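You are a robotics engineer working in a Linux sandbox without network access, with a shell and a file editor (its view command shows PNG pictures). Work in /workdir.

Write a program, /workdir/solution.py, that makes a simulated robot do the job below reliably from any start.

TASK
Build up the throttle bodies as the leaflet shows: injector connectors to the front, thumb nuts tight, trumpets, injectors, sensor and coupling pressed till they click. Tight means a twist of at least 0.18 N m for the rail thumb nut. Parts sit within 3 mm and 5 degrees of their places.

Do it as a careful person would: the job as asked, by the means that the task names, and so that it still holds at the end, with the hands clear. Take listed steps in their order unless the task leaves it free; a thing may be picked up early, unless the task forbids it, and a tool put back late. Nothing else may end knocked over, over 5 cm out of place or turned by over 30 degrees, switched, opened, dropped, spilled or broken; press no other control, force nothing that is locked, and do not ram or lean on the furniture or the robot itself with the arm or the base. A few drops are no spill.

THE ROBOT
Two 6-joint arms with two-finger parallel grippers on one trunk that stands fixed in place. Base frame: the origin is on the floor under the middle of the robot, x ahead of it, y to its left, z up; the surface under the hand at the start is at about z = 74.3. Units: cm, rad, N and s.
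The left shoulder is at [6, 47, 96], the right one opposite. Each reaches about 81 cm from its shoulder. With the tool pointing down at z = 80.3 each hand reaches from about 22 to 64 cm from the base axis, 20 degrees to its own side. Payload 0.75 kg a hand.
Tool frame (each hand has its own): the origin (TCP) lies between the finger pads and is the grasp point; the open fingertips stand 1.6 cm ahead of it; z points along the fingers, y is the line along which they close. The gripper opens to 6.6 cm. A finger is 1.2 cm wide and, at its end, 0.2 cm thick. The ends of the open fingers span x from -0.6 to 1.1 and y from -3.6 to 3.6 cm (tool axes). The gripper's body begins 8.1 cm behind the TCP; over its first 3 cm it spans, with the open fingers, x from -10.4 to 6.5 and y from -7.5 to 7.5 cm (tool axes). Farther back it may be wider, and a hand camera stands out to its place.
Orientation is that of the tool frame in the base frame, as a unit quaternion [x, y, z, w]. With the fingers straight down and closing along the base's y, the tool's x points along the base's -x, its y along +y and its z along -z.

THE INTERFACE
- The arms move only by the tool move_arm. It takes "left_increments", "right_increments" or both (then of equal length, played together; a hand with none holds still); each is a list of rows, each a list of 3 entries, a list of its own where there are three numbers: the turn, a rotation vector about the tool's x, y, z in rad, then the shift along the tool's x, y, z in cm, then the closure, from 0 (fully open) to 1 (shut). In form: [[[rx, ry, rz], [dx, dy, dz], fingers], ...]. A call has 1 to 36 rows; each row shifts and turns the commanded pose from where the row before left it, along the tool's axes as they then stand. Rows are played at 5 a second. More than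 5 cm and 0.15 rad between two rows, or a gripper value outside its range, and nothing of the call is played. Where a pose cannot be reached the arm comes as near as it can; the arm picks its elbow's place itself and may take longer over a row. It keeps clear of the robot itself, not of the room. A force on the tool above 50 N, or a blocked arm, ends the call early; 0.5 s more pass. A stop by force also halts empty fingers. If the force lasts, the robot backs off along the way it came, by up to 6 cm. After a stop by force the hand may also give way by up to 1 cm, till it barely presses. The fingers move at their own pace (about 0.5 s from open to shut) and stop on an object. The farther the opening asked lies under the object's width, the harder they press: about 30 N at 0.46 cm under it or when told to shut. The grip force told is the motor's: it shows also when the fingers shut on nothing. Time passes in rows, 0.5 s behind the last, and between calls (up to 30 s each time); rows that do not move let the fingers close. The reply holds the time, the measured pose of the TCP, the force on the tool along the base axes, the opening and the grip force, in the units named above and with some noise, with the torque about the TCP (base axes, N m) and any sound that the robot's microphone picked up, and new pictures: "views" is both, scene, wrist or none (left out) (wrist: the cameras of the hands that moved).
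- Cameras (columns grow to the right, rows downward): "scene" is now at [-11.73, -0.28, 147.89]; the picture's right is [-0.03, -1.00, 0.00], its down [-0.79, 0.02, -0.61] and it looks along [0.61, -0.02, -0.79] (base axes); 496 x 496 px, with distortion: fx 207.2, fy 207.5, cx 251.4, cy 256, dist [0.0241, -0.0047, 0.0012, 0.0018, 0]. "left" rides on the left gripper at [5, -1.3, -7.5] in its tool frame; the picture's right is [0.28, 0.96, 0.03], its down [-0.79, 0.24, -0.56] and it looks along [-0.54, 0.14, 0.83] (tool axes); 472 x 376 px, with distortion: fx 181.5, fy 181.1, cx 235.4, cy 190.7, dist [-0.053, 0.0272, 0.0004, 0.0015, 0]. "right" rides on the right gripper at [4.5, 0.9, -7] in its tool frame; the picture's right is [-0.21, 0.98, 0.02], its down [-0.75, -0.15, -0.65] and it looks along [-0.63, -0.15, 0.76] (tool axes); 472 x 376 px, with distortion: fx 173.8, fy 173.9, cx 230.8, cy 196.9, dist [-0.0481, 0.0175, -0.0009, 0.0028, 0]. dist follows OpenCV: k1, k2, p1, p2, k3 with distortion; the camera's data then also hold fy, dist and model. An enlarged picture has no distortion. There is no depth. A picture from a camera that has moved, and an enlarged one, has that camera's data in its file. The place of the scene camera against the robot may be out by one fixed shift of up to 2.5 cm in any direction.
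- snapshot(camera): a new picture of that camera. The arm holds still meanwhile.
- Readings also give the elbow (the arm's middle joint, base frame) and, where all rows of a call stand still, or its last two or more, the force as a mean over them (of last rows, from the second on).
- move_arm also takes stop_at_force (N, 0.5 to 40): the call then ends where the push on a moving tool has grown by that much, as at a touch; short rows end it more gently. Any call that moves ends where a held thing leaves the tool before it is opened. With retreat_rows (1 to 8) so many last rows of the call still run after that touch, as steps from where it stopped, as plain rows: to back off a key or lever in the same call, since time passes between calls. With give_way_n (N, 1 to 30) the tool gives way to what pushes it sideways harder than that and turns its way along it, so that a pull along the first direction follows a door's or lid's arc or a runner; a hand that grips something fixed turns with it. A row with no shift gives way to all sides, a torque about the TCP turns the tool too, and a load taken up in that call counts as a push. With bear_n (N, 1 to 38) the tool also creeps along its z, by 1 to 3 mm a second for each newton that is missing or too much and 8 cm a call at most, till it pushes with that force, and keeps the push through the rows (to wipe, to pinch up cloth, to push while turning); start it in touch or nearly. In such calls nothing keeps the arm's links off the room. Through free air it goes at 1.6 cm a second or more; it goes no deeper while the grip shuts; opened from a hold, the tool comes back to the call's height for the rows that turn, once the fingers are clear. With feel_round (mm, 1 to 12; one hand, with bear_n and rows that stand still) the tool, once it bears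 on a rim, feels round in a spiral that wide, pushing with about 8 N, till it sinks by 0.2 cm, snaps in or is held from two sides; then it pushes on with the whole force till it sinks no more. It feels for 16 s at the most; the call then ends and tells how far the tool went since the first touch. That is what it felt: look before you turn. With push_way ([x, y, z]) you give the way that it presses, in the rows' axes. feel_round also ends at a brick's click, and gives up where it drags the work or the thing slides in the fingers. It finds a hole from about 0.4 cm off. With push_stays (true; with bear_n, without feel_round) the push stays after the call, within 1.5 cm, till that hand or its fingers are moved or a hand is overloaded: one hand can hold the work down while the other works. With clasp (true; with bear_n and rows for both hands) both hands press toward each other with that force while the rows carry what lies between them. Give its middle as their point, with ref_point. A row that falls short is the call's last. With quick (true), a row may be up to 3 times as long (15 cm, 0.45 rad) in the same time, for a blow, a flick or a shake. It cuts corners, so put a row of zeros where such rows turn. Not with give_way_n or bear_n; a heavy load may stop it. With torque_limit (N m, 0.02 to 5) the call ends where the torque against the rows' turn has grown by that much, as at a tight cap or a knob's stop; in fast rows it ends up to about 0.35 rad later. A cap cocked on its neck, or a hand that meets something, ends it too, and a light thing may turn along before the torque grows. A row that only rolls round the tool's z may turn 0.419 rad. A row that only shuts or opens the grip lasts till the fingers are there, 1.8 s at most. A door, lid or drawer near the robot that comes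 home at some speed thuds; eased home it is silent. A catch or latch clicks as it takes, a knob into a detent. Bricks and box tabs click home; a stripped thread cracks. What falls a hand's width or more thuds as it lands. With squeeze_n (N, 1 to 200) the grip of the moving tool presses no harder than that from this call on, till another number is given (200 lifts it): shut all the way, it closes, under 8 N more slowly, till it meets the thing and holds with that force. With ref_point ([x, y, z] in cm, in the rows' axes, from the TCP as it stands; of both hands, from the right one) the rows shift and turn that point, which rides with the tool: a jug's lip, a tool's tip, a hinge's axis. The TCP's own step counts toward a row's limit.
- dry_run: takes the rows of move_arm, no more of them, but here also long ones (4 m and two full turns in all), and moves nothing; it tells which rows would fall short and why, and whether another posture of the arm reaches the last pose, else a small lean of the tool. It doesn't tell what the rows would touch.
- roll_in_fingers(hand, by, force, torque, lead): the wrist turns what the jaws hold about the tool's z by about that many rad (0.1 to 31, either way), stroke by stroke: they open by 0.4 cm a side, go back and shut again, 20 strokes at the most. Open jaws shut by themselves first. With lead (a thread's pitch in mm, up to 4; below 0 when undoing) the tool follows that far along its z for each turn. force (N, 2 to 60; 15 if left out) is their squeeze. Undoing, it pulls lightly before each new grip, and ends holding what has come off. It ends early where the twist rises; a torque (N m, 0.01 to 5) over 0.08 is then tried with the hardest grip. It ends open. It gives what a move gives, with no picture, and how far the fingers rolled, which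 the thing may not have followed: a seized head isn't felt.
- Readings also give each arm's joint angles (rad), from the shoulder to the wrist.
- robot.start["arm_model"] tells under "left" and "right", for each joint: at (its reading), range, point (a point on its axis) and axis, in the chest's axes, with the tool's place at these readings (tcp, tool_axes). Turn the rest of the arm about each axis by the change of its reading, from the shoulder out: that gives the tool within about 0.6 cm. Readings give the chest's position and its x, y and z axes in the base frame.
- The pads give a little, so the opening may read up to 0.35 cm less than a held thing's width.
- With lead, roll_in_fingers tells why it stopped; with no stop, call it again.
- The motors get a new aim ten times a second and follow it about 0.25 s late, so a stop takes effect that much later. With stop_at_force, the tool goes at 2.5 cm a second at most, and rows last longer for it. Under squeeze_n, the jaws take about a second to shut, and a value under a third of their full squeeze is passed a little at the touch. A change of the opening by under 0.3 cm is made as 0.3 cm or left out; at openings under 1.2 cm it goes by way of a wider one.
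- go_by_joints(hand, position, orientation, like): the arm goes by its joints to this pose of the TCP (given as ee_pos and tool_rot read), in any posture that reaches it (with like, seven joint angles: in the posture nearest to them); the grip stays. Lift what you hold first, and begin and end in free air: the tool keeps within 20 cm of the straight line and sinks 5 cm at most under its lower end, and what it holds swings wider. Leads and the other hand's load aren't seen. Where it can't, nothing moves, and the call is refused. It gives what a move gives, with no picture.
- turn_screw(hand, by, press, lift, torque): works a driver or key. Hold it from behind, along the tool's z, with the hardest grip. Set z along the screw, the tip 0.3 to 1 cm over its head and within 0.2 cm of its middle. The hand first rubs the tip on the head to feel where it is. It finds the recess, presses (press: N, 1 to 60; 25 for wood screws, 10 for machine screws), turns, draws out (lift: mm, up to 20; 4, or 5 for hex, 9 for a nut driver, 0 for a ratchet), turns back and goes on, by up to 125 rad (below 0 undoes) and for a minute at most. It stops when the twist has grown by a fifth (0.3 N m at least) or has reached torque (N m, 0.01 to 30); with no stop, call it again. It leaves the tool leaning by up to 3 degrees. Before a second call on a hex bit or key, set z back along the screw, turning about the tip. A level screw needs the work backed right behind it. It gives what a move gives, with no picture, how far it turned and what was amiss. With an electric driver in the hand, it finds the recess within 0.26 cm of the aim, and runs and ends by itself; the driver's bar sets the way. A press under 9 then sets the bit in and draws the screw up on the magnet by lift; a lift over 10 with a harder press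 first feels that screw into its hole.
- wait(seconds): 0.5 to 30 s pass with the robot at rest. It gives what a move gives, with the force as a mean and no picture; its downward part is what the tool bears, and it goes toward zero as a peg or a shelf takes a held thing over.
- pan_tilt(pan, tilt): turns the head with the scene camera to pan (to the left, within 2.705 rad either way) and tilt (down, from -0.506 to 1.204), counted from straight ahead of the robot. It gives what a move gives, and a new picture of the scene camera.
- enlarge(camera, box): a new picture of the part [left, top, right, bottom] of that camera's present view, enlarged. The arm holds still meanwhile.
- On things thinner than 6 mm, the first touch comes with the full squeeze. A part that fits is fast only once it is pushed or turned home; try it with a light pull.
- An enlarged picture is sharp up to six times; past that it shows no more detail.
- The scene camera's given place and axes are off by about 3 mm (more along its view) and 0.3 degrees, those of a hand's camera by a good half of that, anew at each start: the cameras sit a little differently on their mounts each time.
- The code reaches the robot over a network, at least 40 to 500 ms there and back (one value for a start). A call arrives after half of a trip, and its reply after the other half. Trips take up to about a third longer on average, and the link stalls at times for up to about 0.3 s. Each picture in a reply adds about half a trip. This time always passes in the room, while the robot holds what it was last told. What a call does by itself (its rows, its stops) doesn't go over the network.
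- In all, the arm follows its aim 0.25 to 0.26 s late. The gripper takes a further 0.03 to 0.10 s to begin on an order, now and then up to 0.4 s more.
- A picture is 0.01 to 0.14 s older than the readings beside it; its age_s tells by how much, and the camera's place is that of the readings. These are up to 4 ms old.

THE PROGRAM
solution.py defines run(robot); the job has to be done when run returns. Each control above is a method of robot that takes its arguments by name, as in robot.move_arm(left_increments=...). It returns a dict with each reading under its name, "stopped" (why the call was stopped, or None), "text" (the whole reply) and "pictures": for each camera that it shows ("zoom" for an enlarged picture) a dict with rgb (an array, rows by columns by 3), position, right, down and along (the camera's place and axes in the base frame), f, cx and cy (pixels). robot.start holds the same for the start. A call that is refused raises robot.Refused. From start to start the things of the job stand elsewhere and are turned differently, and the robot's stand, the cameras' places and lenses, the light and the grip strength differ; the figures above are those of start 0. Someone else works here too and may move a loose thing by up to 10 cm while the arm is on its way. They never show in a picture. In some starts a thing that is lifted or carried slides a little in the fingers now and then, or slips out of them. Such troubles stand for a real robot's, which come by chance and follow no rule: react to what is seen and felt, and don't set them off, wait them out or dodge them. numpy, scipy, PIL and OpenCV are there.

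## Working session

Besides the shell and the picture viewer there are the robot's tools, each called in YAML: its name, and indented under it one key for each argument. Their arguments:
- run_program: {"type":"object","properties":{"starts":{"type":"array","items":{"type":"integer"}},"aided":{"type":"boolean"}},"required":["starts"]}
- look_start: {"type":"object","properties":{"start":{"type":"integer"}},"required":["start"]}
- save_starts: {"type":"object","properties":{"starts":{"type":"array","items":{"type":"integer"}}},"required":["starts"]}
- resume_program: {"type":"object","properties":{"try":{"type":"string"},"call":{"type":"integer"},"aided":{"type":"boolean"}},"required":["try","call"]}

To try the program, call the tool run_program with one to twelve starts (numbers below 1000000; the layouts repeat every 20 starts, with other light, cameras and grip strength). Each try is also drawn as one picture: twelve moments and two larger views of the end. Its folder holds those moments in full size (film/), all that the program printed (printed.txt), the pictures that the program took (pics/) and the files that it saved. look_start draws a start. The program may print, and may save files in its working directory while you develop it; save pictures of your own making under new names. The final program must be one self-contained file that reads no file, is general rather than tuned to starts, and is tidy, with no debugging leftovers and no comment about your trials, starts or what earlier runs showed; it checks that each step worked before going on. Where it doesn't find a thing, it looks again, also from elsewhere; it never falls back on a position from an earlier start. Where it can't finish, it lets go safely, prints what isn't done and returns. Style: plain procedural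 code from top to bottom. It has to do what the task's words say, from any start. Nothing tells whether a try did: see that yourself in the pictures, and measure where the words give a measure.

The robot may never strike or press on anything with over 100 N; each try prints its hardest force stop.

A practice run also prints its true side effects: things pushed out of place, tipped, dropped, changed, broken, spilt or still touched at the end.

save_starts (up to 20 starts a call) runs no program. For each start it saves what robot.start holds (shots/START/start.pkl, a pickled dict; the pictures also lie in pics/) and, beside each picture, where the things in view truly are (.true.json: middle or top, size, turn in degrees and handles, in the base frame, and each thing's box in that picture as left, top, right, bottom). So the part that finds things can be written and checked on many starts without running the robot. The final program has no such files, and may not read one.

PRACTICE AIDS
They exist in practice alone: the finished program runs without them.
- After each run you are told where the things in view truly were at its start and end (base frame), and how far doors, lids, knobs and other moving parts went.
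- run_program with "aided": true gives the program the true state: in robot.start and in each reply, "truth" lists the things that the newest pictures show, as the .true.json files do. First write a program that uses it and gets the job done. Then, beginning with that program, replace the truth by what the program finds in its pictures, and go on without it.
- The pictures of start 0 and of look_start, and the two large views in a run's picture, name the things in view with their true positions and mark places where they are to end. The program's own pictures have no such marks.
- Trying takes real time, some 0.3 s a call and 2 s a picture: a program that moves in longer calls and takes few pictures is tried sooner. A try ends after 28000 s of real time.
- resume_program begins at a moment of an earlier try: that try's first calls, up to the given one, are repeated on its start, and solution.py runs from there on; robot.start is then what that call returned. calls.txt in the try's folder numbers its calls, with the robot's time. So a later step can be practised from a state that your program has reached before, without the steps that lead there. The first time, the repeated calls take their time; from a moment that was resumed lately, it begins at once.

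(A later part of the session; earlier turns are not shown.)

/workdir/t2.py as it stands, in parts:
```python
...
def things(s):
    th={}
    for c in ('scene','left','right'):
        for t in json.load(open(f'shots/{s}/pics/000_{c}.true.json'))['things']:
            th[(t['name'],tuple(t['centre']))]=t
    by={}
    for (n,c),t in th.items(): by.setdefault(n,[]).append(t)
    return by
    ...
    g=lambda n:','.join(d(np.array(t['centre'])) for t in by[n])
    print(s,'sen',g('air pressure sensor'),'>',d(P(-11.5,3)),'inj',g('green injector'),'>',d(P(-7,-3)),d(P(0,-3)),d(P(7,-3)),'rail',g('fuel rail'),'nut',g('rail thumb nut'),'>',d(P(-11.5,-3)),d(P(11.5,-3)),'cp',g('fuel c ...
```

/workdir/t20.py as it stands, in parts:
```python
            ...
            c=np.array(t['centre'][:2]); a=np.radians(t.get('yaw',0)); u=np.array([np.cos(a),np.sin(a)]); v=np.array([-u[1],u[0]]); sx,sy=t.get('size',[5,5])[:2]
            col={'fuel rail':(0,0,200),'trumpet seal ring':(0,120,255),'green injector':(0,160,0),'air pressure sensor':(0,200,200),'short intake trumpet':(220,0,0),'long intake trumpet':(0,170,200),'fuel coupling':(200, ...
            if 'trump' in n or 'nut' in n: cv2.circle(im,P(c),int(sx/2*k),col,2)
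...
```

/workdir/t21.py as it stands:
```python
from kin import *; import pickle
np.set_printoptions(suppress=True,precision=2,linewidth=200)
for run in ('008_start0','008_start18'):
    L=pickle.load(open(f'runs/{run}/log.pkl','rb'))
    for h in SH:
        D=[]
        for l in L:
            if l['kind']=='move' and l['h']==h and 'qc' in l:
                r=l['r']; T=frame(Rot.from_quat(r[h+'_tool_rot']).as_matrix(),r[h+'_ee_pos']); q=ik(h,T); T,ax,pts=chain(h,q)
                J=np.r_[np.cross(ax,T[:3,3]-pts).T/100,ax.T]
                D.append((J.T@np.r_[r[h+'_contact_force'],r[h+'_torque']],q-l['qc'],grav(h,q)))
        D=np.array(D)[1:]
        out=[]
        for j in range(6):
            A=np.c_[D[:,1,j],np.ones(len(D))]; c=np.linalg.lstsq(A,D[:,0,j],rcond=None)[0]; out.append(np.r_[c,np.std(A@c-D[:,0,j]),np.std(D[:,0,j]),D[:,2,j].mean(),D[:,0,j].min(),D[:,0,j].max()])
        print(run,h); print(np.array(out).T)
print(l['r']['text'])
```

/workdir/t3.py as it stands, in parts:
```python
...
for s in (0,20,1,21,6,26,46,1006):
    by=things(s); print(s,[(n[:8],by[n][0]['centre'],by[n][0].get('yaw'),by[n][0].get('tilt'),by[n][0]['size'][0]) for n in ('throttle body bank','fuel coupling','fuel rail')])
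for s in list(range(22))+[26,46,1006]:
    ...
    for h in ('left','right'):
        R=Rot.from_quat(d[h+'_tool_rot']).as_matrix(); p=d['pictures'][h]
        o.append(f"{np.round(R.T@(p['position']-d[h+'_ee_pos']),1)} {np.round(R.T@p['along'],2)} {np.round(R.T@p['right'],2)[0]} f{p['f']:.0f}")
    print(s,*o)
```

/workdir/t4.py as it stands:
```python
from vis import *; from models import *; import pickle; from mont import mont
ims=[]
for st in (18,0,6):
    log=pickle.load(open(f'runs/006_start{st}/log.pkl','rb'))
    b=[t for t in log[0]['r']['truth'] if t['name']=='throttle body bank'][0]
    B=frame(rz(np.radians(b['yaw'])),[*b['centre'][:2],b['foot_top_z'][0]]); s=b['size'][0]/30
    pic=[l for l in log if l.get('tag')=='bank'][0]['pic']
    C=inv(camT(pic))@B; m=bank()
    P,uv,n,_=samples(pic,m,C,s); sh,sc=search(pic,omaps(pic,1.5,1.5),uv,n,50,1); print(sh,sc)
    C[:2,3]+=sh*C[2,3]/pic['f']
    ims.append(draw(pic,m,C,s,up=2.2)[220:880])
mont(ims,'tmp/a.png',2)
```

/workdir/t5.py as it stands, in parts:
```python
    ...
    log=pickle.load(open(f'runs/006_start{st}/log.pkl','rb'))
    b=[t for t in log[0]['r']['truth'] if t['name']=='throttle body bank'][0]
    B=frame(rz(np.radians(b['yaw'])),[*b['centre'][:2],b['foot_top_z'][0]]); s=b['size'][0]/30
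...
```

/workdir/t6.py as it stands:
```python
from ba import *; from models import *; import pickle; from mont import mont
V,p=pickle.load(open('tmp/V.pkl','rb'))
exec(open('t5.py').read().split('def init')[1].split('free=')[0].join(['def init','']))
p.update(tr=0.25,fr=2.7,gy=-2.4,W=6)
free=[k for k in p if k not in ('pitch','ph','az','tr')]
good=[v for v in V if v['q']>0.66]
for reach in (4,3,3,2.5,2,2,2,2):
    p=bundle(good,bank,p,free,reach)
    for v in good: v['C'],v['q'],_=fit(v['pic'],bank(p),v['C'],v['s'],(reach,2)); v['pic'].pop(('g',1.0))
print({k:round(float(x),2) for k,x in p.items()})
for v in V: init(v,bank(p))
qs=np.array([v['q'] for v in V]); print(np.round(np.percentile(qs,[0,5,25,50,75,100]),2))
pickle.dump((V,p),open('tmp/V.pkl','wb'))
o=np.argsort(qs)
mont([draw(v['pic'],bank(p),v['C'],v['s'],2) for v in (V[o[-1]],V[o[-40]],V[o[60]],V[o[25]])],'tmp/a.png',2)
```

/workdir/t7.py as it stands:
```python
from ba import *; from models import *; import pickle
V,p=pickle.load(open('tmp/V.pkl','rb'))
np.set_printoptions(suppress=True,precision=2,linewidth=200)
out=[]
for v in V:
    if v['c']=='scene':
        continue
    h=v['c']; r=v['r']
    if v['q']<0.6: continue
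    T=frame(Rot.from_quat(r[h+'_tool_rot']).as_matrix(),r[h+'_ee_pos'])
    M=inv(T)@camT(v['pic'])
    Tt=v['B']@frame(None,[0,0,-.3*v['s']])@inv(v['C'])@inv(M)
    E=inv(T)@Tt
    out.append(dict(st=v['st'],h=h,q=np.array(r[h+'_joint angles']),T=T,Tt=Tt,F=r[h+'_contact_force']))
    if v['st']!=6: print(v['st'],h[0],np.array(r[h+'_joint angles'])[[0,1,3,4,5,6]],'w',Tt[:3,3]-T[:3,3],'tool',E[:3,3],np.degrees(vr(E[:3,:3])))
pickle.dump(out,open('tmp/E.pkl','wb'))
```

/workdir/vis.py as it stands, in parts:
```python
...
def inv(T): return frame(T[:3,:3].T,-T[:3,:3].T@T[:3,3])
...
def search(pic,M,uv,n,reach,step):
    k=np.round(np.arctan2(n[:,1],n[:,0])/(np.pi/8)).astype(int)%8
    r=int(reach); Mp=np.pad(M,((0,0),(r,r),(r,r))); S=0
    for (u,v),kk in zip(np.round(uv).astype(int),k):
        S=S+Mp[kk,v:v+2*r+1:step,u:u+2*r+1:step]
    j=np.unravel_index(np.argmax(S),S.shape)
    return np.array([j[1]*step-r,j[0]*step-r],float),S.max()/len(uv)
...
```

View /workdir/tmp/a.png

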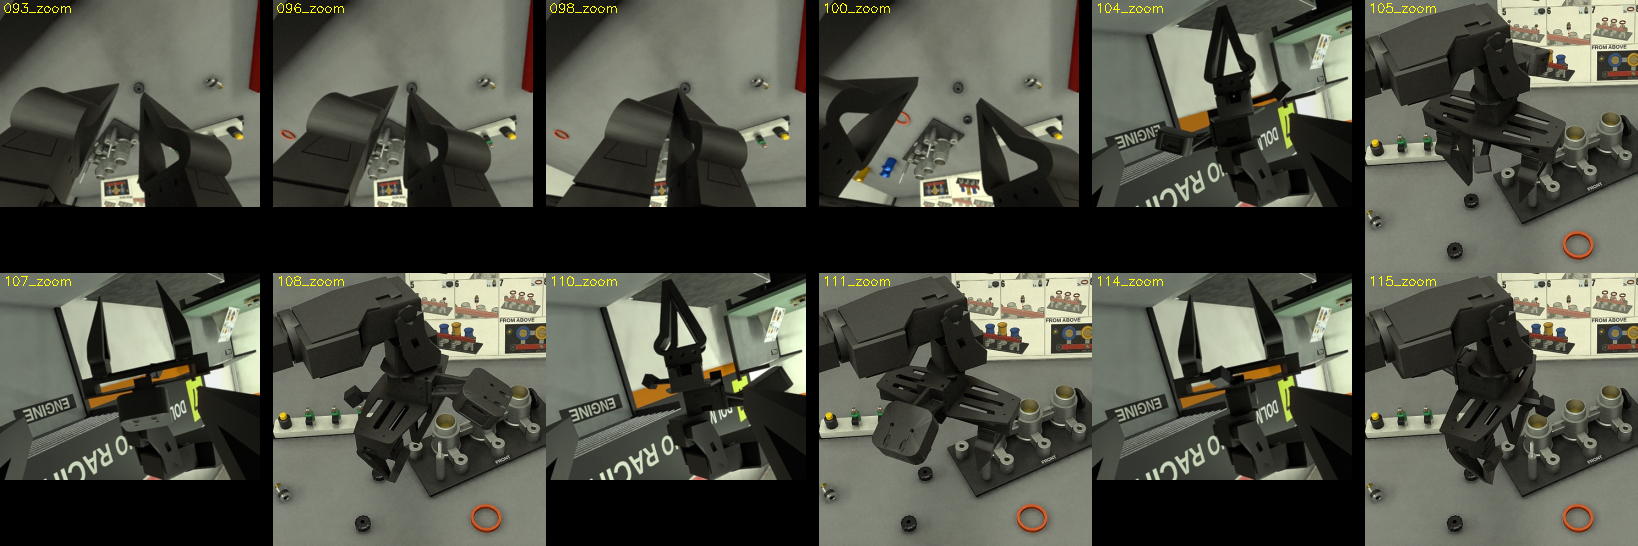

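```bash
cd /workdir && mkdir -p src old && mv t1.py t3.py t4.py t5.py t6.py t7.py t8.py t9*.py t1[0-3].py t21.py old/ && cat > src/a_geometry.py <<'E'
"""Builds up the throttle body bank as its leaflet shows. Units: cm, rad, N; poses are 4 x 4 matrices.

The head camera finds the things, both arms are calibrated on the bank, and the hand cameras guide every grasp and
every fit by matching the shapes below to the pictures. World frame: the base frame as the head camera has it.
"""
from itertools import product
from types import SimpleNamespace as Record

import cv2
import numpy as np
from scipy.spatial import ConvexHull, cKDTree
from scipy.spatial.transform import Rotation

HANDS = ('left', 'right')
DEG = np.pi / 180
UP = np.array([0, 0, 1.0])
norm = np.linalg.norm
job = Record()


class Trouble(Exception):
    """A step did not come off."""


# ---------------------------------------------------------------- poses

def shift(x=0.0, y=0.0, z=0.0):
    pose = np.eye(4)
    pose[:3, 3] = x, y, z
    return pose


def turn(x=0.0, y=0.0, z=0.0):
    pose = np.eye(4)
    pose[:3, :3] = cv2.Rodrigues(np.array([x, y, z], float))[0]
    return pose


def frame(axes, origin):
    pose = shift(*origin)
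    pose[:3, :3] = axes
    return pose


def inverse(pose):
    return frame(pose[:3, :3].T, -pose[:3, :3].T @ pose[:3, 3])


def apply(pose, points):
    return np.asarray(points, float) @ pose[:3, :3].T + pose[:3, 3]


def nudge(step, pivot):
    """The motion that turns by step[3:] about the pivot and shifts by step[:3]."""
    return shift(*(pivot + step[:3])) @ turn(*step[3:]) @ shift(*-pivot)


def step_of(motion, pivot=np.zeros(3)):
    """The inverse of nudge."""
    return np.r_[apply(motion, pivot) - pivot, Rotation.from_matrix(motion[:3, :3]).as_rotvec()]


def unit(vector):
    return vector / (norm(vector, axis=-1, keepdims=True) + 1e-12)


def bearing(vector):
    return np.arctan2(vector[1], vector[0])


def wrapped(angle):
    return (angle + np.pi) % (2 * np.pi) - np.pi


E
cat > src/b_shapes.py <<'E'
# ---------------------------------------------------------------- shapes
# A lathe is (x, y, profile); a profile point is (radius, height, colour of the stretch that ends there), and a
# capital colour marks a smooth point. A block is (eight corners, colour). Colours: k black, s silver, w white,
# r red, o orange, y yellow, g green, b blue.

def box(xs, ys, zs, colour):
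    return np.array(list(product(xs, ys, zs)), float), colour


def make_shape(lathes=(), blocks=(), scale=1.0, mesh=0.25):
    """Samples the edges, the outlines and the skin of a body."""
    cones, edges, outline, skin, colours, hulls = [], [], [], [], [], []
    for x, y, profile in lathes:
        for k, (r1, z1, colour) in enumerate(profile):
            if r1 > 0 and colour.islower():
                edges += [(x + r1 * c, y + r1 * s, z1, -s, c, 0) for c, s in circle(r1, mesh / 3)]
            if k > 0:
                r0, z0 = profile[k - 1][:2]
                cones.append((x, y, r0, z0, r1, z1 + 1e-3 * (z0 == z1)))
                length = np.hypot(r1 - r0, z1 - z0)
                if z1 > z0:
                    outline += [(x, y, r0 + u * (r1 - r0), z0 + u * (z1 - z0), r1 - r0, z1 - z0)
                                for u in fractions(length, mesh / 3)]
                for u in fractions(length, mesh):
                    r = r0 + u * (r1 - r0)
                    skin += [(x + r * c, y + r * s, z0 + u * (z1 - z0)) for c, s in circle(r, mesh)]
                colours += [colour.lower()] * (len(skin) - len(colours))
    for corners, colour in blocks:
        hulls.append(np.unique(ConvexHull(corners * scale).equations.round(5), axis=0))
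        for axis in range(3):
            ends = np.moveaxis(corners.reshape(2, 2, 2, 3), axis, 0).reshape(2, 4, 3)
            for a, b in zip(*ends):
                edges += [(*(a + u * (b - a)), *(b - a)) for u in fractions(norm(b - a), mesh / 3)]
            for a, b, c, d in ends:
                for u in fractions(max(norm(b - a), norm(d - c)), mesh):
                    p, q = a + u * (b - a), c + u * (d - c)
                    skin += [p + v * (q - p) for v in fractions(norm(q - p), mesh)]
        colours += [colour] * (len(skin) - len(colours))
    edges, skin = np.array(edges) * scale, np.array(skin) * scale
    cloud = np.vstack([skin, edges[::3, :3]])
    centre = (cloud.min(0) + cloud.max(0)) / 2
    return Record(cones=np.reshape(cones, (-1, 6)) * scale, outline=np.reshape(outline, (-1, 6)) * scale, hulls=hulls,
                  edges=edges, skin=skin, colours=np.array(colours), cloud=cloud, centre=centre,
                  radius=norm(cloud - centre, axis=1).max(), mesh=mesh)


def fractions(length, mesh):
    count = max(1, round(length / mesh))
    return (np.arange(count) + 0.5) / count


def circle(radius, mesh):
    angles = 2 * np.pi * fractions(2 * np.pi * radius, mesh)
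    return np.c_[np.cos(angles), np.sin(angles)]


def trumpet(height, colour):
    side, smooth = colour, colour.upper()
    return [(0, 0, [(2.05, 0, side), (2.35, 0, side), (2.35, height - 1.2, smooth), (2.5, height - 0.55, smooth),
                    (2.8, height - 0.15, side), (2.65, height, smooth), (2.0, height - 1.0, smooth),
                    (2.05, 0, smooth)])]


BODY_X, BODY_Y, RAIL_Y, STUD_X, SENSOR_XY = (7.5, 0, -7.5), 2.2, -3.4, (11.5, -11.5), (-13.0, 3.0)
BODY = [(2.7, 1.0, 's'), (2.7, 1.35, 's'), (2.5, 1.5, 'S'), (2.5, 6.4, 's'), (2.0, 6.5, 'S'), (2.0, 8.06, 's'),
        (1.9, 8.2, 'S'), (1.62, 8.2, 's'), (1.62, 5.0, 'S'), (0, 5.0, 's')]
SOCKET = [(1.2, 1.0, 's'), (1.2, 3.8, 's'), (0.36, 3.8, 's'), (0.36, 2.5, 'S'), (0, 2.5, 's')]
POST = [(0.7, 1.0, 's'), (0.7, 7.0, 's'), (0.25, 7.0, 'S'), (0.25, 10.4, 's'), (0, 10.4, 's')]
PLANS = {
    'bank': ([(x, BODY_Y, BODY) for x in BODY_X] + [(x, RAIL_Y, SOCKET) for x in BODY_X] + [(*SENSOR_XY, SOCKET)]
             + [(x, RAIL_Y, POST) for x in STUD_X],
             [box((-15, 15), (-6, 6), (0, 1.0), 'k'), box((10.8, 11.3), (0.2, 4.2), (2.9, 6.9), 's')]
             + [box((x - 0.94, x + 0.94), (-2.48, 0), (1.0, 3.2), 's') for x in BODY_X]
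             + [box((x - 1.4, x + 1.4), (1.34, 3.06), (2.5, 3.3), 's') for x in (-3.75, 3.75)]),
    'sensor': ([(0, 0, [(0, 0, 's'), (0.35, 0, 's'), (0.35, 1.2, 'S'), (1.1, 1.2, 'k'), (1.1, 3.1, 'k'),
                        (0.55, 3.3, 'k'), (0.55, 4.2, 'y'), (0, 4.2, 'y')])], []),
    'injector': ([(0, 0, [(0, 0, 's'), (0.35, 0, 's'), (0.35, 1.2, 'S'), (0.7, 1.2, 's'), (0.7, 2.6, 'S'),
                          (0.8, 2.6, 'g'), (0.8, 4.2, 'g'), (0.35, 4.2, 'g'), (0.35, 5.4, 's'), (0, 5.4, 's')])],
                 [box((-0.5, 0.5), (-1.9, -0.6), (3.0, 4.0), 'k')]),
    'rail': ([(0, 0, [(0.4, 2.0, 's'), (0.4, 3.2, 's'), (0, 3.2, 's')])], [box((-12.8, 12.8), (-1, 1), (0, 2.0), 'r')]),
    'nut': ([(0, 0, [(0, 0, 'k'), (0.7, 0, 'k'), (0.7, 0.5, 'K'), (1.3, 0.5, 'k'), (1.3, 1.5, 'k'), (0, 1.5, 'k')])], []),
    'coupling': ([(0, 0, [(0, 0, 's'), (0.9, 0, 's'), (0.9, 2.3, 's'), (0.55, 2.3, 's'), (0.55, 3.4, 'y'),
                          (0, 3.4, 'y')])], []),
    'ring': ([(0, 0, [(2.05, 0, 'o'), (2.5, 0, 'o'), (2.5, 0.6, 'o'), (2.05, 0.6, 'o'), (2.05, 0, 'O')])], []),
    'short trumpet': (trumpet(4.0, 'b'), []),
    'long trumpet': (trumpet(6.2, 'y'), []),
}


def shape_of(kind):
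    key = kind, round(job.scale, 4)
    if key not in job.shapes:
        mesh = 0.4 if kind in ('bank', 'rack') else 0.25 if kind == 'rail' or 'trumpet' in kind else 0.15
        job.shapes[key] = make_shape(*PLANS[kind], job.scale, mesh)
    return job.shapes[key]


def finger_shape(gap):
    """The tapered ends of the fingers, in the tool frame."""
    corners = np.array([(-1.83, 0.49, -3), (-0.16, 0.03, 1.616), (-1.83, 2.27, -3), (-0.16, 0.12, 1.616),
                        (1.7, 0.49, -3), (0.82, 0.03, 1.616), (1.7, 2.27, -3), (0.82, 0.12, 1.616)])
    key = 'fingers', round(gap, 2)
    if key not in job.shapes:
        job.shapes[key] = make_shape([], [((corners + (0, gap / 2, 0)) * (1, side, 1), 'k') for side in (1, -1)])
    return job.shapes[key]


def hidden(shape, points, eye):
    """Which of the points the shape hides from the eye, all in the shape's frame."""
    ray, length = unit(eye - points), norm(eye - points, axis=1)
    x, y, r0, z0, r1, z1 = shape.cones.T
    px, py, pz = points[:, :1] - x, points[:, 1:2] - y, points[:, 2:] - z0
    slope = (r1 - r0) / (z1 - z0)
    radius, growth = r0 - 0.004 + slope * pz, slope * ray[:, 2:]
    a = ray[:, :1] ** 2 + ray[:, 1:2] ** 2 - growth ** 2 + 1e-12
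    b = px * ray[:, :1] + py * ray[:, 1:2] - radius * growth
    disc = b * b - a * (px * px + py * py - radius ** 2)
    covered = np.zeros(len(points), bool)
    for sign in (1, -1):
        far = (sign * np.sqrt(np.maximum(disc, 0)) - b) / a
        along = (pz + far * ray[:, 2:]) / (z1 - z0)
        covered |= ((disc > 0) & (far > 0.06) & (far < length[:, None]) & (along > 0) & (along < 1)).any(1)
    for planes in shape.hulls:
        rate = ray @ planes[:, :3].T + 1e-12
        far = -(points @ planes[:, :3].T + planes[:, 3] + 0.005) / rate
        enter, leave = np.where(rate < 0, far, -1e9).max(1), np.where(rate > 0, far, 1e9).min(1)
        covered |= (leave > enter) & (leave > 0.03) & (enter < length)
    return covered


def contour(shape, eye, stride):
    """Points and tangents of a shape's edges and of the outline that it shows to the eye."""
    x, y, r, z, dr, dz = shape.outline[::stride].T
    lean = (r + dr / dz * (eye[2] - z)) / np.hypot(eye[0] - x, eye[1] - y)
    parts = [shape.edges[::stride]]
    for side in (1, -1):
        angle = np.arctan2(eye[1] - y, eye[0] - x) + side * np.arccos(np.clip(lean, -1, 1))
        c, s = np.cos(angle), np.sin(angle)
        parts.append(np.c_[x + r * c, y + r * s, z, dr * c, dr * s, dz][abs(lean) < 1])
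    parts = np.vstack(parts)
    return parts[:, :3], unit(parts[:, 3:])


E
cat > src/c_vision.py <<'E'
# ---------------------------------------------------------------- pictures

def given_pose(picture):
    """A camera's pose as the robot reports it."""
    axes = Rotation.from_matrix(np.c_[picture['right'], picture['down'], picture['along']])
    return frame(axes.as_matrix(), picture['position'])


def camera_pose(camera, given, errors):
    """Where a camera truly is, by the calibrated errors."""
    if camera == 'scene':
        return given @ turn(*errors)
    mount = job.arms[camera].mount
    joints = inverse_kinematics(camera, given @ inverse(mount))
    return true_pose(camera, joints, errors) @ nudge(errors[16:], mount[:3, 3]) @ mount


def zoom(camera, point=None, radius=None, window=None):
    """An enlarged picture of the ball round a point, or of a window of the camera's view."""
    lens = job.lenses[camera]
    if window is None:
        given = given_pose(lens) if camera == 'scene' else read_pose(camera) @ job.arms[camera].mount
        ray = apply(inverse(camera_pose(camera, given, job.errors[camera])), point)
        depth, size = max(ray[2], 1.0), np.array(lens['rgb'].shape[1::-1])
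        half = size / 2 * np.clip(2 * lens['f'] * radius * norm(ray) / depth ** 2 / size[1], 1 / 6, 1)
        flat = ray[:2] / depth
        middle = (lens['cx'], lens['cy']) + lens['f'] * flat * (1 + lens.get('dist', [0])[0] * min(flat @ flat, 1))
        middle = np.clip(middle, half, size - half)
        window = np.r_[middle - half, middle + half]
    shot = job.robot.enlarge(camera=camera, box=[float(v) for v in window])['pictures']['zoom']
    given = given_pose(shot)
    return Record(camera=camera, rgb=shot['rgb'], f=shot['f'], middle=np.array([shot['cx'], shot['cy']]), given=given,
                  pose=camera_pose(camera, given, job.errors[camera]), maps={}, screens=[])


def project(picture, points):
    rays = apply(inverse(picture.pose), points)
    return picture.middle + picture.f * rays[..., :2] / np.maximum(rays[..., 2:], 1e-3)


def sight(picture, pixels):
    """The world directions of pixels."""
    flat = (np.asarray(pixels) - picture.middle) / picture.f
    return unit(flat @ picture.pose[:3, :2].T + picture.pose[:3, 2])


def at_height(picture, pixels, height):
    rays, eye = sight(picture, pixels), picture.pose[:3, 3]
    return eye + rays * (height - eye[2]) / np.minimum(rays[..., 2:], -1e-3)


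def gradients(picture):
    if 'gradients' not in picture.maps:
        image = np.log(cv2.GaussianBlur(picture.rgb.astype(np.float32), (0, 0), 1.0) + 30)
        picture.maps['gradients'] = [cv2.Sobel(image, cv2.CV_32F, k, 1 - k, scale=1 / 8) for k in (1, 0)]
    return picture.maps['gradients']


def edge_maps(picture):
    """For eight directions, how well each pixel suits an edge with that normal."""
    if 'edges' not in picture.maps:
        gx, gy = gradients(picture)
        xx, xy, yy = (gx * gx).sum(2), (gx * gy).sum(2), (gy * gy).sum(2)
        across = [np.sqrt(abs(c * c * xx + 2 * c * s * xy + s * s * yy))
                  for c, s in ((float(np.cos(a)), float(np.sin(a))) for a in np.arange(8) * np.pi / 8)]
        maps = []
        for k in range(8):
            strength = np.maximum(across[k] - 1.5 * across[k - 4] - 0.01, 0)
            strength = cv2.GaussianBlur(strength / (strength + 0.05), (0, 0), 2.0)
            maps.append(strength - 0.7 * cv2.blur(strength, (25, 25)))
        picture.maps['edges'] = maps
    return picture.maps['edges']


def in_view(picture, shape, pose, points):
    """Which points of a shape show: in the picture, and behind neither the shape nor one of the picture's screens."""
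    world, eye = apply(pose, points), picture.pose[:3, 3]
    pixels = project(picture, world)
    shown = ((pixels > 2) & (pixels < np.array(picture.rgb.shape[1::-1]) - 3)).all(1)
    for body, place in [(shape, pose)] + picture.screens:
        near = shown & (norm(np.cross(unit(world - eye), apply(place, body.centre) - eye), axis=1) < body.radius)
        if near.any():
            back = inverse(place)
            shown[near] = ~hidden(body, apply(back, world[near]), apply(back, eye))
    return shown


def edge_samples(picture, shape, pose, spacing=4):
    """World points, pixels and pixel normals of the edges that a shape should show."""
    eye = apply(inverse(pose), picture.pose[:3, 3])
    pixel = norm(eye - shape.centre) / picture.f
    points, tangents = contour(shape, eye, max(1, round(3 * spacing * pixel / shape.mesh)))
    shown = in_view(picture, shape, pose, points)
    world = apply(pose, points[shown])
    pixels = project(picture, world)
    run = project(picture, apply(pose, (points + pixel * tangents)[shown])) - pixels
    keep = norm(run, axis=1) > 0.25
    return world[keep], pixels[keep], unit(run[keep, ::-1] * (1, -1))


def nearest_edges(picture, pixels, normals, reach):
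    """How far along each normal the likeliest edge lies, and its weight."""
    steps = np.arange(-reach, reach + 0.1, 0.5)
    x, y = ((pixels[:, k, None] + steps * normals[:, k, None]).astype(np.float32) for k in (0, 1))
    gx, gy = (cv2.remap(g, x, y, cv2.INTER_CUBIC) for g in gradients(picture))
    nx, ny = normals.T[:, :, None, None]
    across, along = norm(gx * nx + gy * ny, axis=2), norm(gx * ny - gy * nx, axis=2)
    left, mid, right = across[:, :-2], across[:, 1:-1], across[:, 2:]
    weight = ((mid >= left) & (mid > right) & (mid > 0.025) & (along[:, 1:-1] < 0.5 * mid)) * mid / (mid + 0.08)
    offset = steps[1:-1] + 0.25 * np.clip((left - right) / np.minimum(left - 2 * mid + right, -1e-9), -1, 1)
    best = np.arange(len(pixels)), (weight * np.exp(-0.5 * (offset / (0.6 * reach)) ** 2)).argmax(1)
    return offset[best], weight[best]


def fit(pictures, shape, pose, spread, axes=np.eye(3), expected=None, reaches=(8, 6, 4, 3, 2, 2)):
    """Fits a pose to the edges in pictures. The spread tells how far it may shift along and turn about the axes.

    Gives the pose, the share of its edges that were found, and the information on a nudge about the shape's centre.
    """
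    expected = pose if expected is None else expected
    both = np.kron(np.eye(2), axes)
    prior = both @ np.diag(1 / np.square(spread)) @ both.T
    for reach in reaches:
        pivot = apply(pose, shape.centre)
        rows = []
        for picture in pictures:
            world, pixels, normals = edge_samples(picture, shape, pose)
            if len(world):
                slopes = [((project(picture, apply(nudge(step, pivot), world)) - pixels) * normals).sum(1) / 1e-4
                          for step in 1e-4 * np.eye(6)]
                rows.append(np.array([*slopes, *nearest_edges(picture, pixels, normals, reach)]))
        if not rows:
            return pose, 0.0, prior
        rows = np.hstack(rows)
        slopes, offsets, step = rows[:6], rows[6], np.zeros(6)
        pull = prior @ step_of(expected @ inverse(pose), pivot)
        for width in (0.5, 0.5, 0.25, 0.25, 0.25):
            weights = 0.3 * rows[7] / (1 + ((offsets - step @ slopes) / (width * reach)) ** 2) ** 2
            information = (slopes * weights) @ slopes.T + prior
            step = np.linalg.solve(information, slopes @ (weights * offsets) + pull)
        pose = nudge(step, pivot) @ pose
    return pose, np.mean((rows[7] > 0) & (abs(offsets - step @ slopes) < reaches[-1] / 2)), information


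def best_shift(layers, reach, stride):
    """The pixel shift at which points collect most from their maps; a layer is (map, pixels, weight)."""
    reach = int(reach / stride + 1) * stride
    total = np.zeros((2 * reach // stride + 1,) * 2, np.float32)
    for image, pixels, weight in layers:
        if len(pixels):
            padded = cv2.copyMakeBorder(image, reach, reach, reach, reach, cv2.BORDER_CONSTANT)
            total += weight * sum(padded[v:v + 2 * reach + 1:stride, u:u + 2 * reach + 1:stride]
                                  for u, v in pixels.round().astype(int))
    return np.array(np.unravel_index(total.argmax(), total.shape))[::-1] * stride - reach, total.max()


def edge_layers(picture, shape, pose, spacing):
    _, pixels, normals = edge_samples(picture, shape, pose, spacing)
    ways = np.round(bearing(normals.T) / (np.pi / 8)) % 8
    return [(image, pixels[ways == k], 1 / (len(pixels) + 5)) for k, image in enumerate(edge_maps(picture))]


def swing(picture, point, pixels):
    """The turn about the camera that moves a point's image by so many pixels."""
    eye = picture.pose[:3, 3]
    axis = np.cross(unit(point - eye), sight(picture, project(picture, point) + pixels))
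    return nudge(np.r_[0, 0, 0, axis], eye)


E
cat > src/d_arms.py <<'E'
# ---------------------------------------------------------------- arms

SHOULDERS = {'left': np.array([6, 47, 96.0]), 'right': np.array([6, -47, 96.0])}
LINKS = ((2, (0, 0, 0)), (1, (6, 0, 30)), (1, (20, 0, 0)), (0, (10, 0, 0)), (1, (10.5, 0, 0)), (0, (9.5, 0, 0)))
UPPER_ARM, FOREARM, HAND_LENGTH, STRETCH = np.hypot(6, 30), 30.0, 20.0, 59.3
LOWEST = np.array([-2.0, -0.9, 0.58, -2.6, 0.3, -2.85])
HIGHEST = np.array([2.0, 1.19, 2.6, 2.6, 2.05, 2.85])
STIFFNESS = np.array([200, 500, 400, 60, 100, 20.0])
OPEN = 6.6


def forward_kinematics(hand, joints):
    """The tool's pose, and each joint's axis and place."""
    pose, axes, places = shift(*SHOULDERS[hand]), [], []
    for (axis, link), angle in zip(LINKS, joints - (0, 0, np.pi / 2, 0, 0, 0)):
        axes.append(pose[:3, axis])
        places.append(pose[:3, 3])
        pose = pose @ turn(*np.eye(3)[axis] * angle) @ shift(*link)
    return pose @ turn(y=np.pi / 2), np.array(axes), np.array(places)


def inverse_kinematics(hand, pose):
    wrist = apply(pose, (0, 0, -HAND_LENGTH)) - SHOULDERS[hand]
    span, waist = min(norm(wrist), UPPER_ARM + FOREARM - 0.01), bearing(wrist)
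    rise = np.arctan2(wrist[2], norm(wrist[:2]))
    upper = rise + np.arccos((span ** 2 + UPPER_ARM ** 2 - FOREARM ** 2) / (2 * span * UPPER_ARM))
    fore = rise - np.arccos((span ** 2 + FOREARM ** 2 - UPPER_ARM ** 2) / (2 * span * FOREARM))
    shoulder = np.arctan2(30, 6) - upper
    rest = turn(y=fore) @ turn(z=-waist) @ pose @ turn(y=-np.pi / 2)
    return np.array([waist, shoulder, np.pi / 2 - fore - shoulder, np.arctan2(rest[1, 0], -rest[2, 0]),
                     np.arccos(np.clip(rest[0, 0], -1, 1)), np.arctan2(rest[0, 1], rest[0, 2])])


def gravity_load(hand, joints):
    """The torque of the arm's own weight on each joint, in N m."""
    tool, axes, places = forward_kinematics(hand, joints)
    centres = np.vstack([(places[:-1] + places[1:]) / 2, apply(tool, (-1.5, 0, -10))])
    weights = np.triu(np.ones((6, 6))) * (0, 0.09, 0.031, 0.04, 0.012, 0.059)
    levers = weights @ centres - weights.sum(1)[:, None] * places
    return levers[:, 0] * axes[:, 1] - levers[:, 1] * axes[:, 0]


def true_pose(hand, joints, errors):
    """Where the tool truly is at these readings: with the joints' offsets and sag, and the misfit of the arm's foot."""
    sag = np.r_[0, errors[6:10], 0] * gravity_load(hand, joints)
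    return nudge(errors[10:16], SHOULDERS[hand]) @ forward_kinematics(hand, joints + errors[:6] + sag)[0]


def joints_for(hand, pose):
    """The readings at which the tool truly has this pose."""
    errors = job.errors[hand]
    joints = inverse_kinematics(hand, inverse(nudge(errors[10:16], SHOULDERS[hand])) @ pose) - errors[:6]
    return joints - np.r_[0, errors[6:10], 0] * gravity_load(hand, joints)


def reachable(hand, pose):
    if not 20 < norm(apply(pose, (0, 0, -HAND_LENGTH)) - SHOULDERS[hand] - job.errors[hand][10:13]) < STRETCH:
        return False
    joints = joints_for(hand, pose)
    return bool((joints > LOWEST).all() and (joints < HIGHEST).all())


def read_pose(hand):
    return frame(Rotation.from_quat(job.reply[hand + '_tool_rot']).as_matrix(), job.reply[hand + '_ee_pos'])


def read_joints(hand):
    return inverse_kinematics(hand, read_pose(hand))


def tool_pose(hand):
    return true_pose(hand, read_joints(hand), job.errors[hand])


def finger_gap(hand):
    return job.reply[hand + '_finger_gap']


def jacobian(hand, joints, point):
    """How a point of the tool frame shifts and turns with each joint."""
    tool, axes, places = forward_kinematics(hand, joints)
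    return np.r_[np.cross(axes, apply(tool, point) - places).T, axes.T]


def command(hand, aims, pace=3.5, **options):
    """Leads the motors' aim through a list of joint angles, by at most so many cm a row."""
    arm = job.arms[hand]
    rows, pose = [], forward_kinematics(hand, arm.aim)[0]
    for aim in aims:
        share, start = 0.0, arm.aim
        while share < 1:
            speed = jacobian(hand, arm.aim, np.zeros(3)) @ (aim - start)
            needed = max(norm(speed[:3]) / pace, norm(speed[3:]) / 0.12, abs(aim - start).max() / 0.15, 1e-6)
            share = min(1.0, share + (1 - share) / np.ceil(needed * (1 - share)) + 1e-9)
            arm.aim = start + share * (aim - start)
            last, pose = pose, forward_kinematics(hand, arm.aim)[0]
            step = step_of(inverse(last) @ pose)
            rows.append([step[3:].tolist(), step[:3].tolist(), arm.closure])
    for first in range(0, len(rows), 36):
        job.reply = job.robot.move_arm(**{hand + '_increments': rows[first:first + 36]}, **options)
        if job.reply['stopped'] or 'out of reach' in job.reply['text']:
            arm.aim = read_joints(hand)
            raise Trouble(f"the {hand} arm was stopped: {job.reply['stopped'] or 'out of reach'}")


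def lag_scale(hand, joints):
    """Sag and friction grow with a joint's load."""
    return 1 + abs(gravity_load(hand, joints))


def follow(hand, path, pace=3.5, **options):
    """Moves through joint readings, aiming ahead of each joint by what it has lately lagged in that direction."""
    arm = job.arms[hand]
    aims, last, run = [], read_joints(hand), np.zeros(6)
    for joints in path:
        change = joints - last
        run = np.where(change * run > 0, run + change, change)
        ways = np.where(abs(run) > 0.002, run > 0, arm.ways)
        lag = arm.lags[ways, range(6)] * lag_scale(hand, joints)
        if (ways != arm.ways)[1:3].any():
            aims.append(last + arm.lags[ways, range(6)] * lag_scale(hand, last))
        aims.append(joints + lag)
        last, arm.ways = joints, ways
    command(hand, aims + aims[-1:], pace, **options)
    lag = (arm.aim - read_joints(hand)) / lag_scale(hand, last)
    arm.lags[ways, range(6)] += (abs(run) > 0.015) * 0.3 * np.clip(lag - arm.lags[ways, range(6)], -0.002, 0.002)


def glide(hand, pose, pace=1.0, **options):
    """Moves the tool along a straight line."""
    start = tool_pose(hand)
    step = step_of(pose @ inverse(start), start[:3, 3])
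    count = int(max(norm(step[:3]) / pace, norm(step[3:]) / 0.1)) + 1
    path = [joints_for(hand, nudge(step * (k + 1) / count, start[:3, 3]) @ start) for k in range(count)]
    follow(hand, np.clip(path, LOWEST - 0.1, HIGHEST + 0.02), **options)


def set_fingers(hand, gap, **options):
    job.arms[hand].closure = float(np.clip(1 - gap / OPEN, 0, 1))
    command(hand, [job.arms[hand].aim] * 2, **options)


def anchor(hand):
    """In free air: gives the motors a known aim, from which the rows then count."""
    arm, joints = job.arms[hand], read_joints(hand)
    aim = joints + arm.lags.mean(0) * lag_scale(hand, joints)
    pose = forward_kinematics(hand, aim)[0]
    job.reply = job.robot.go_by_joints(hand=hand, position=pose[:3, 3].tolist(), like=job.reply[hand + '_joint angles'],
                                       orientation=Rotation.from_matrix(pose[:3, :3]).as_quat().tolist())
    arm.aim = aim


def pointing(way, lean=0.0, roll=0.0):
    """The tool's axes with the fingers leaning from straight down toward a bearing."""
    return turn(z=way) @ turn(y=np.pi - lean) @ turn(z=roll)


def rest_pose(hand):
    way = np.sign(SHOULDERS[hand][1]) * 20 * DEG
    return shift(*SHOULDERS[hand]) @ turn(z=way) @ shift(x=33, z=6) @ pointing(0)


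def set_up(robot):
    vars(job).clear()
    vars(job).update(robot=robot, reply=robot.start, scale=1.0, shapes={}, lenses={}, arms={}, things=[],
                     errors={'scene': np.zeros(3), 'left': np.zeros(22), 'right': np.zeros(22)})
    for hand in HANDS:
        job.lenses[hand] = robot.start['pictures'].get(hand) or robot.snapshot(camera=hand)['pictures'][hand]
        job.arms[hand] = Record(mount=inverse(read_pose(hand)) @ given_pose(job.lenses[hand]), aim=read_joints(hand),
                                closure=0.0, ways=np.ones(6, int), load=None, grasp=None,
                                lags=np.array([[-2, -4.9, -4.3, -3, -3, -3], [2, -0.7, -0.3, 3, 1, 3]]) / 1000)


E
cat > src/e_calibrate.py <<'E'
# ---------------------------------------------------------------- calibration

ARM_SPREAD = np.r_[[2.5 * DEG] * 6, 0.002, 0.003, 0.01, 0.01, [2] * 3, [DEG] * 3, 0.12, 0.12, 0.25, [0.2 * DEG] * 3]
LOOSE = np.array([2, 2, 2, 0.1, 0.1, 0.1])


def sighting(picture, subject, shape, pose, information):
    """What a fit tells the calibration: the subject's pose before the camera, at unit size, and how firmly."""
    back = inverse(picture.pose)
    pivot = apply(pose, shape.centre)
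    change = np.array([step_of(back @ nudge(step, pivot) @ picture.pose) / 1e-4 for step in 1e-4 * np.eye(6)]).T
    doubt = change @ np.linalg.inv(information) @ change.T + np.diag([0.04 ** 2] * 3 + [0.002 ** 2] * 3)
    seen = back @ pose
    seen[:3, 3] /= job.scale if subject == 'bank' else 1
    return Record(camera=picture.camera, given=picture.given, subject=subject, seen=seen,
                  weight=np.linalg.inv(np.linalg.cholesky(doubt)))


def misfit(view, values):
    """How far a sighting is from what the values predict: bank place and turn, size, and the cameras' errors."""
    errors = {'scene': values[5:8], 'left': values[8:30], 'right': values[30:]}[view.camera]
    seen = view.seen.copy()
    if view.subject == 'bank':
        seen[:3, 3] *= values[4]
        predicted = inverse(camera_pose(view.camera, view.given, errors)) @ shift(*values[:3]) @ turn(z=values[3])
    else:
        mount = job.arms[view.camera].mount
        predicted = inverse(nudge(errors[16:], mount[:3, 3]) @ mount)
    return view.weight @ step_of(predicted @ inverse(seen))


def adjust(views, rounds):
    """Improves the calibration by robust least squares over all sightings."""
    values = np.r_[job.bank.pose[:3, 3], bearing(job.bank.pose[:, 0]), job.scale,
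                   job.errors['scene'], job.errors['left'], job.errors['right']]
    expected = np.r_[values[:4], 0.97, np.zeros(47)]
    prior = np.diag(np.r_[50, 50, 50, 1, 0.04, [0.3 * DEG] * 3, ARM_SPREAD, ARM_SPREAD] ** -2.0)
    columns = {'scene': range(8), 'left': np.r_[0:5, 8:30], 'right': np.r_[0:5, 30:52]}
    for index in range(rounds):
        information, pull = prior.copy(), prior @ (expected - values)
        for view in views:
            error, slopes = misfit(view, values), np.zeros((52, 6))
            for k in columns[view.camera]:
                slopes[k] = (misfit(view, values + 1e-5 * np.eye(52)[k]) - error) / 1e-5
            trust = 1 if index == 0 and view is views[-1] else 1 / (1 + error @ error / 30)
            information += trust * slopes @ slopes.T
            pull -= trust * slopes @ error
        values = values + np.linalg.solve(information, pull)
    job.bank.pose, job.table, job.scale = shift(*values[:3]) @ turn(z=values[3]), values[2], values[4]
    job.errors = {'scene': values[5:8], 'left': values[8:30], 'right': values[30:]}


def sight_bank(camera, doubt):
    """Finds the bank in a camera whose aim may be out by that angle."""
    shape = shape_of('bank')
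    centre = apply(job.bank.pose, shape.centre)
    picture = zoom(camera, centre, 15 + 35 * doubt)
    eye, guesses = picture.pose[:3, 3], []
    for roll in np.linspace(-doubt, doubt, 2 * int(doubt / 0.03) + 3):
        pose = nudge(np.r_[0, 0, 0, roll * unit(centre - eye)], eye) @ job.bank.pose
        pixels, score = best_shift(edge_layers(picture, shape, pose, 8), 1.5 * doubt * picture.f + 10, 3)
        guesses.append((score, swing(picture, centre, pixels) @ pose))
    guesses.sort(key=lambda guess: -guess[0])
    for _, pose in guesses[:3]:
        pose, found, information = fit([picture], shape, pose, LOOSE, reaches=(14, 10, 8, 6, 4, 3, 2, 2))
        if found > 0.45:
            return sighting(picture, 'bank', shape, pose, information)
    return None


def sight_fingers(hand):
    shape = finger_shape(finger_gap(hand))
    picture = zoom(hand, apply(tool_pose(hand), (0, 0, -0.5)), 3.0)
    tool = picture.pose @ inverse(job.arms[hand].mount)
    pose, _, information = fit([picture], shape, tool, [0.2, 0.2, 0.3, 0.004, 0.004, 0.004], tool[:3, :3],
                               reaches=(16, 12, 8, 6, 4, 3, 2))
    return sighting(picture, 'fingers', shape, pose, information)


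def viewpoint(hand, target, way, radius, height, roll):
    """The tool pose that shows a target to the hand's camera, with the wrist so placed against the shoulder."""
    wrist = SHOULDERS[hand] + (radius * np.cos(way), radius * np.sin(way), height)
    line = unit(target - wrist)
    return shift(*wrist) @ pointing(bearing(line), np.arccos(-line[2]), roll) @ turn(y=0.03) @ shift(z=HAND_LENGTH)


def calibrate():
    """Shows the bank to each hand's camera from many postures and works out where the arms truly are."""
    views = [view for view in [sight_bank('scene', 0.01)] if view]
    postures = ((20, 42, 24, 0), (0, 52, 22, 0), (-14, 50, 22, -60), (-25, 36, 24, -20), (0, 34, 30, 70),
                (14, 53, 21, 80), (40, 52, 16, 20), (55, 36, 18, -50))
    for hand in HANDS:
        side, count = np.sign(SHOULDERS[hand][1]), 0
        set_fingers(hand, 2.5)
        views.append(sight_fingers(hand))
        job.arms[hand].closure = 0.0
        for way, radius, height, roll in postures:
            centre = apply(job.bank.pose, (0, 0, 4))
            way = bearing(centre - SHOULDERS[hand]) + side * way * DEG
            pose = viewpoint(hand, centre, way, radius, height, side * roll * DEG)
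            if reachable(hand, pose):
                follow(hand, [joints_for(hand, pose)])
                view = sight_bank(hand, (8 if count == 0 else 4 if count < 3 else 2) * DEG)
                if view:
                    views.append(view)
                    adjust(views, 2)
                    count += 1
        follow(hand, [joints_for(hand, rest_pose(hand))])
        if count < 4:
            raise Trouble(f"the {hand} hand's camera does not make out the bank")
    adjust(views, 2)
    return views


E
cat > build.sh <<'E'
#!/bin/sh
cd /workdir && cat src/*.py > lib.py && python3 -c "import lib"
E
chmod +x build.sh; ./build.sh
cat > dv.py <<'E'
"""dev helpers: logging robot wrapper, drawing, truth"""
import os; os.environ['OMP_NUM_THREADS']='1'
import lib, pickle, time, re, copy
from lib import *
from mont import mont
cv2.setNumThreads(1)
np.set_printoptions(suppress=True,precision=2,linewidth=200)
NAMES={'throttle body bank':'bank','air pressure sensor':'sensor','green injector':'injector','fuel rail':'rail','rail thumb nut':'nut','fuel coupling':'coupling','trumpet seal ring':'ring','short intake trumpet':'short trumpet','long intake trumpet':'long trumpet'}
def start_no(): return int(re.search(r'start(\d+)',os.getcwd()).group(1))
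def draw(pic,items,up=2,spacing=3):
    im=cv2.resize(pic.rgb[:,:,::-1],None,fx=up,fy=up,interpolation=cv2.INTER_CUBIC)
    for it,(shape,pose) in enumerate(items):
        for u,v in (edge_samples(pic,shape,pose,spacing)[1]+.5)*up-.5: cv2.circle(im,(int(round(u*8)),int(round(v*8))),4,[(0,255,0),(255,0,255),(255,255,0)][it%3],-1,cv2.LINE_AA,3)
    return im
def slim(p): return Record(**{**vars(p),'maps':{},'screens':[]})
def state(): return copy.deepcopy({k:v for k,v in vars(job).items() if k not in('robot','shapes')})
def restore(st,robot=None):
    vars(job).clear(); vars(job).update(copy.deepcopy(st),shapes={},robot=robot)
def true_pose_of(t,scale):
    k=NAMES[t['name']]; c=np.array(t['centre'],float); old=job.scale; job.scale=scale; sh=shape_of(k); job.scale=old
    return shift(*c)@turn(z=t.get('yaw',0)*DEG)@shift(*-sh.centre)
E
cat > solution.py <<'E'
import sys; sys.path.insert(0,'/workdir')
from dv import *
import t2
def run(robot):
    st=start_no(); cwd=os.getcwd(); os.chdir('/workdir'); TH=t2.things(st%20); os.chdir(cwd)
    out=dict(pics=[],moves=[]); z0=lib.zoom; c0=lib.command
    def z(*a,tag='',**k):
        p=z0(*a,**k); out['pics'].append((tag,slim(p),dict(job.reply,pictures=None))); return p
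    def c(h,aims,*a,**k):
        try: c0(h,aims,*a,**k)
        finally: out['moves'].append((h,job.arms[h].aim.copy(),read_joints(h),job.arms[h].ways.copy(),job.reply.get(h+'_mean force'),job.reply[h+'_torque']))
    lib.zoom=z; lib.command=c
    set_up(robot)
    try:
        for h in HANDS:
            anchor(h); p=tool_pose(h); follow(h,[joints_for(h,shift(z=max(0,102-p[2,3]))@p),joints_for(h,rest_pose(h))])
        job.reply=robot.pan_tilt(pan=0,tilt=0.88); job.lenses['scene']=job.reply['pictures']['scene']
        b=[t for t in job.reply['truth']+robot.start['truth']+TH['throttle body bank'] if t['name']=='throttle body bank'][0]; out['truth']=job.reply['truth']; out['bank']=b
        job.scale=0.97; job.bank=Record(kind='bank',pose=true_pose_of(b,b['size'][0]/30))
        z('scene',np.array([50,0,74.]),70,tag='all')
        for y in (40,0,-40): z('scene',np.array([48,y,74.]),28,tag='tile')
        z('scene',np.array([80,b['centre'][1],88.]),22,tag='leaf')
        t0=time.process_time(); views=calibrate(); out['views']=views
        print('cpu',time.process_time()-t0,'t',job.reply['t'],'n',len(views),'scale',job.scale,b['size'][0]/30,'bank',job.bank.pose[:3,3]-[*b['centre'][:2],b['foot_top_z'][0]])
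        v=np.r_[job.bank.pose[:3,3],bearing(job.bank.pose[:,0]),job.scale,job.errors['scene'],job.errors['left'],job.errors['right']]
        print(np.array([norm(misfit(w,v)) for w in views]))
    finally:
        out['state']=state(); pickle.dump(out,open('out.pkl','wb'))
E
python3 -c "
import pickle; s=pickle.load(open('shots/0/start.pkl','rb')); print({k:v for k,v in s['pictures']['left'].items() if k!='rgb'})"
```

```text
{'position': array([ 30.6 ,  20.72, 112.36]), 'right': array([-0.2781,  0.9604, -0.0141]), 'down': array([0.7988, 0.2394, 0.552 ]), 'along': array([ 0.5335,  0.1422, -0.8337]), 'f': 181.5, 'cx': 235.4, 'cy': 190.7, 'fy': 181.1, 'dist': array([-0.053 ,  0.0272,  0.0004,  0.0015,  0.    ]), 'model': 'radial', 'age_s': 0.034}
```

run_program:
  starts: [18,0]
  aided: true

```text
start 18: the program ran to its end; ended at 97 s after 49 calls; force stops 0; side effects: none; picture: runs/009_start18/film.png
truly, at the start (base frame, cm): trumpet seal ring middle [36.2, -4.8, 73.6]; trumpet seal ring middle [31.4, -38.0, 73.6]; trumpet seal ring middle [68.7, -22.9, 73.6]; fuel rail middle [32.9, 37.2, 74.8], turned -180.0 degrees; short intake trumpet middle [59.7, -36.3, 75.2], turned 104.0 degrees; green injector middle [54.9, 27.4, 76.5], turned -84.0 degrees; long intake trumpet middle [56.3, -51.1, 76.3], turned 95.0 degrees; green injector middle [55.4, 22.6, 76.5], turned -84.0 degrees; short intake trumpet middle [54.6, -28.5, 75.2], turned -63.0 degrees; green injector middle [55.9, 17.8, 76.5], turned -84.0 degrees; air pressure sensor middle [55.0, 32.2, 75.9], turned -84.0 degrees; fuel coupling middle [40.7, 29.9, 74.1], turned 44.0 degrees; rail thumb nut middle [34.6, 15.2, 74.0], turned 48.0 degrees; rail thumb nut middle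 [44.6, 13.6, 74.0], turned 116.0 degrees; throttle body bank middle [52.6, -5.7, 78.4], turned -61.0 degrees
truly, at the end (base frame, cm): trumpet seal ring middle [36.2, -4.8, 73.6]; trumpet seal ring middle [31.4, -38.0, 73.6]; trumpet seal ring middle [68.7, -22.9, 73.6]; fuel rail middle [32.9, 37.2, 74.8], turned -180.0 degrees; short intake trumpet middle [59.7, -36.3, 75.2], turned 104.0 degrees; green injector middle [54.9, 27.4, 76.5], turned -84.0 degrees; long intake trumpet middle [56.3, -51.1, 76.3], turned 95.0 degrees; green injector middle [55.4, 22.6, 76.5], turned -84.0 degrees; short intake trumpet middle [54.6, -28.5, 75.2], turned -63.0 degrees; green injector middle [55.9, 17.8, 76.5], turned -84.0 degrees; air pressure sensor middle [55.0, 32.2, 75.9], turned -84.0 degrees; fuel coupling middle [40.7, 29.9, 74.1], turned 44.0 degrees; rail thumb nut middle [34.6, 15.2, 74.0], turned 48.0 degrees; rail thumb nut middle [44.6, 13.6, 74.0], turned 116.0 degrees
cpu 6.418140828 t 96.9 n 19 scale 1.0044642470084288 1.0 bank [-2.02  0.55 -1.48]
[4.21 1.83 2.29 1.14 4.89 4.12 1.83 2.29 3.57 3.57 2.64 4.48 3.44 2.42 7.77 6.37 1.93 1.96 3.4 ]

start 0: the program ran to its end; ended at 83 s after 49 calls; force stops 0; side effects: none; picture: runs/009_start0/film.png
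truly, at the start (base frame, cm): trumpet seal ring middle [40.7, 5.3, 74.6]; trumpet seal ring middle [24.9, -37.9, 74.6]; trumpet seal ring middle [32.3, -4.1, 74.6]; fuel rail middle [56.9, 43.4, 75.9], turned 64.0 degrees; short intake trumpet middle [62.2, -26.8, 76.3], turned -129.0 degrees; green injector middle [63.2, 29.1, 77.5], turned -96.0 degrees; long intake trumpet middle [63.3, -36.7, 77.3], turned 50.0 degrees; green injector middle [62.7, 24.4, 77.5], turned -96.0 degrees; short intake trumpet middle [51.6, -32.9, 76.3], turned 64.0 degrees; green injector middle [62.2, 19.7, 77.5], turned -96.0 degrees; air pressure sensor middle [64.2, 33.8, 76.9], turned -96.0 degrees; fuel coupling middle [42.2, 16.5, 76.0], turned 89.0 degrees; rail thumb nut middle [54.9, 24.4, 75.0], turned 119.0 degrees; rail thumb nut middle [45.1, 25.2, 75.0], turned 102.0 degrees; throttle body bank middle [53.4, -1.1, 79.4], turned -125.0 degrees
truly, at the end (base frame, cm): trumpet seal ring middle [40.7, 5.3, 74.6]; trumpet seal ring middle [24.9, -37.9, 74.6]; trumpet seal ring middle [32.3, -4.1, 74.6]; fuel rail middle [56.9, 43.4, 75.9], turned 64.0 degrees; short intake trumpet middle [62.2, -26.8, 76.3], turned -129.0 degrees; green injector middle [63.2, 29.1, 77.5], turned -96.0 degrees; long intake trumpet middle [63.3, -36.7, 77.3], turned 50.0 degrees; green injector middle [62.7, 24.4, 77.5], turned -96.0 degrees; short intake trumpet middle [51.6, -32.9, 76.3], turned 64.0 degrees; green injector middle [62.2, 19.7, 77.5], turned -96.0 degrees; air pressure sensor middle [64.2, 33.8, 76.9], turned -96.0 degrees; fuel coupling middle [42.2, 16.5, 76.0], turned 89.0 degrees; rail thumb nut middle [54.9, 24.4, 75.0], turned 119.0 degrees; rail thumb nut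 middle [45.1, 25.2, 75.0], turned 102.0 degrees
cpu 6.280280069 t 83.0 n 19 scale 0.9893440193549884 0.99 bank [-1.4  -0.21 -0.34]
[3.96 3.23 2.29 2.58 5.17 4.81 4.27 2.37 2.97 1.25 2.39 2.53 2.03 3.46 3.03 2.35 3.59 2.95 2.63]
```

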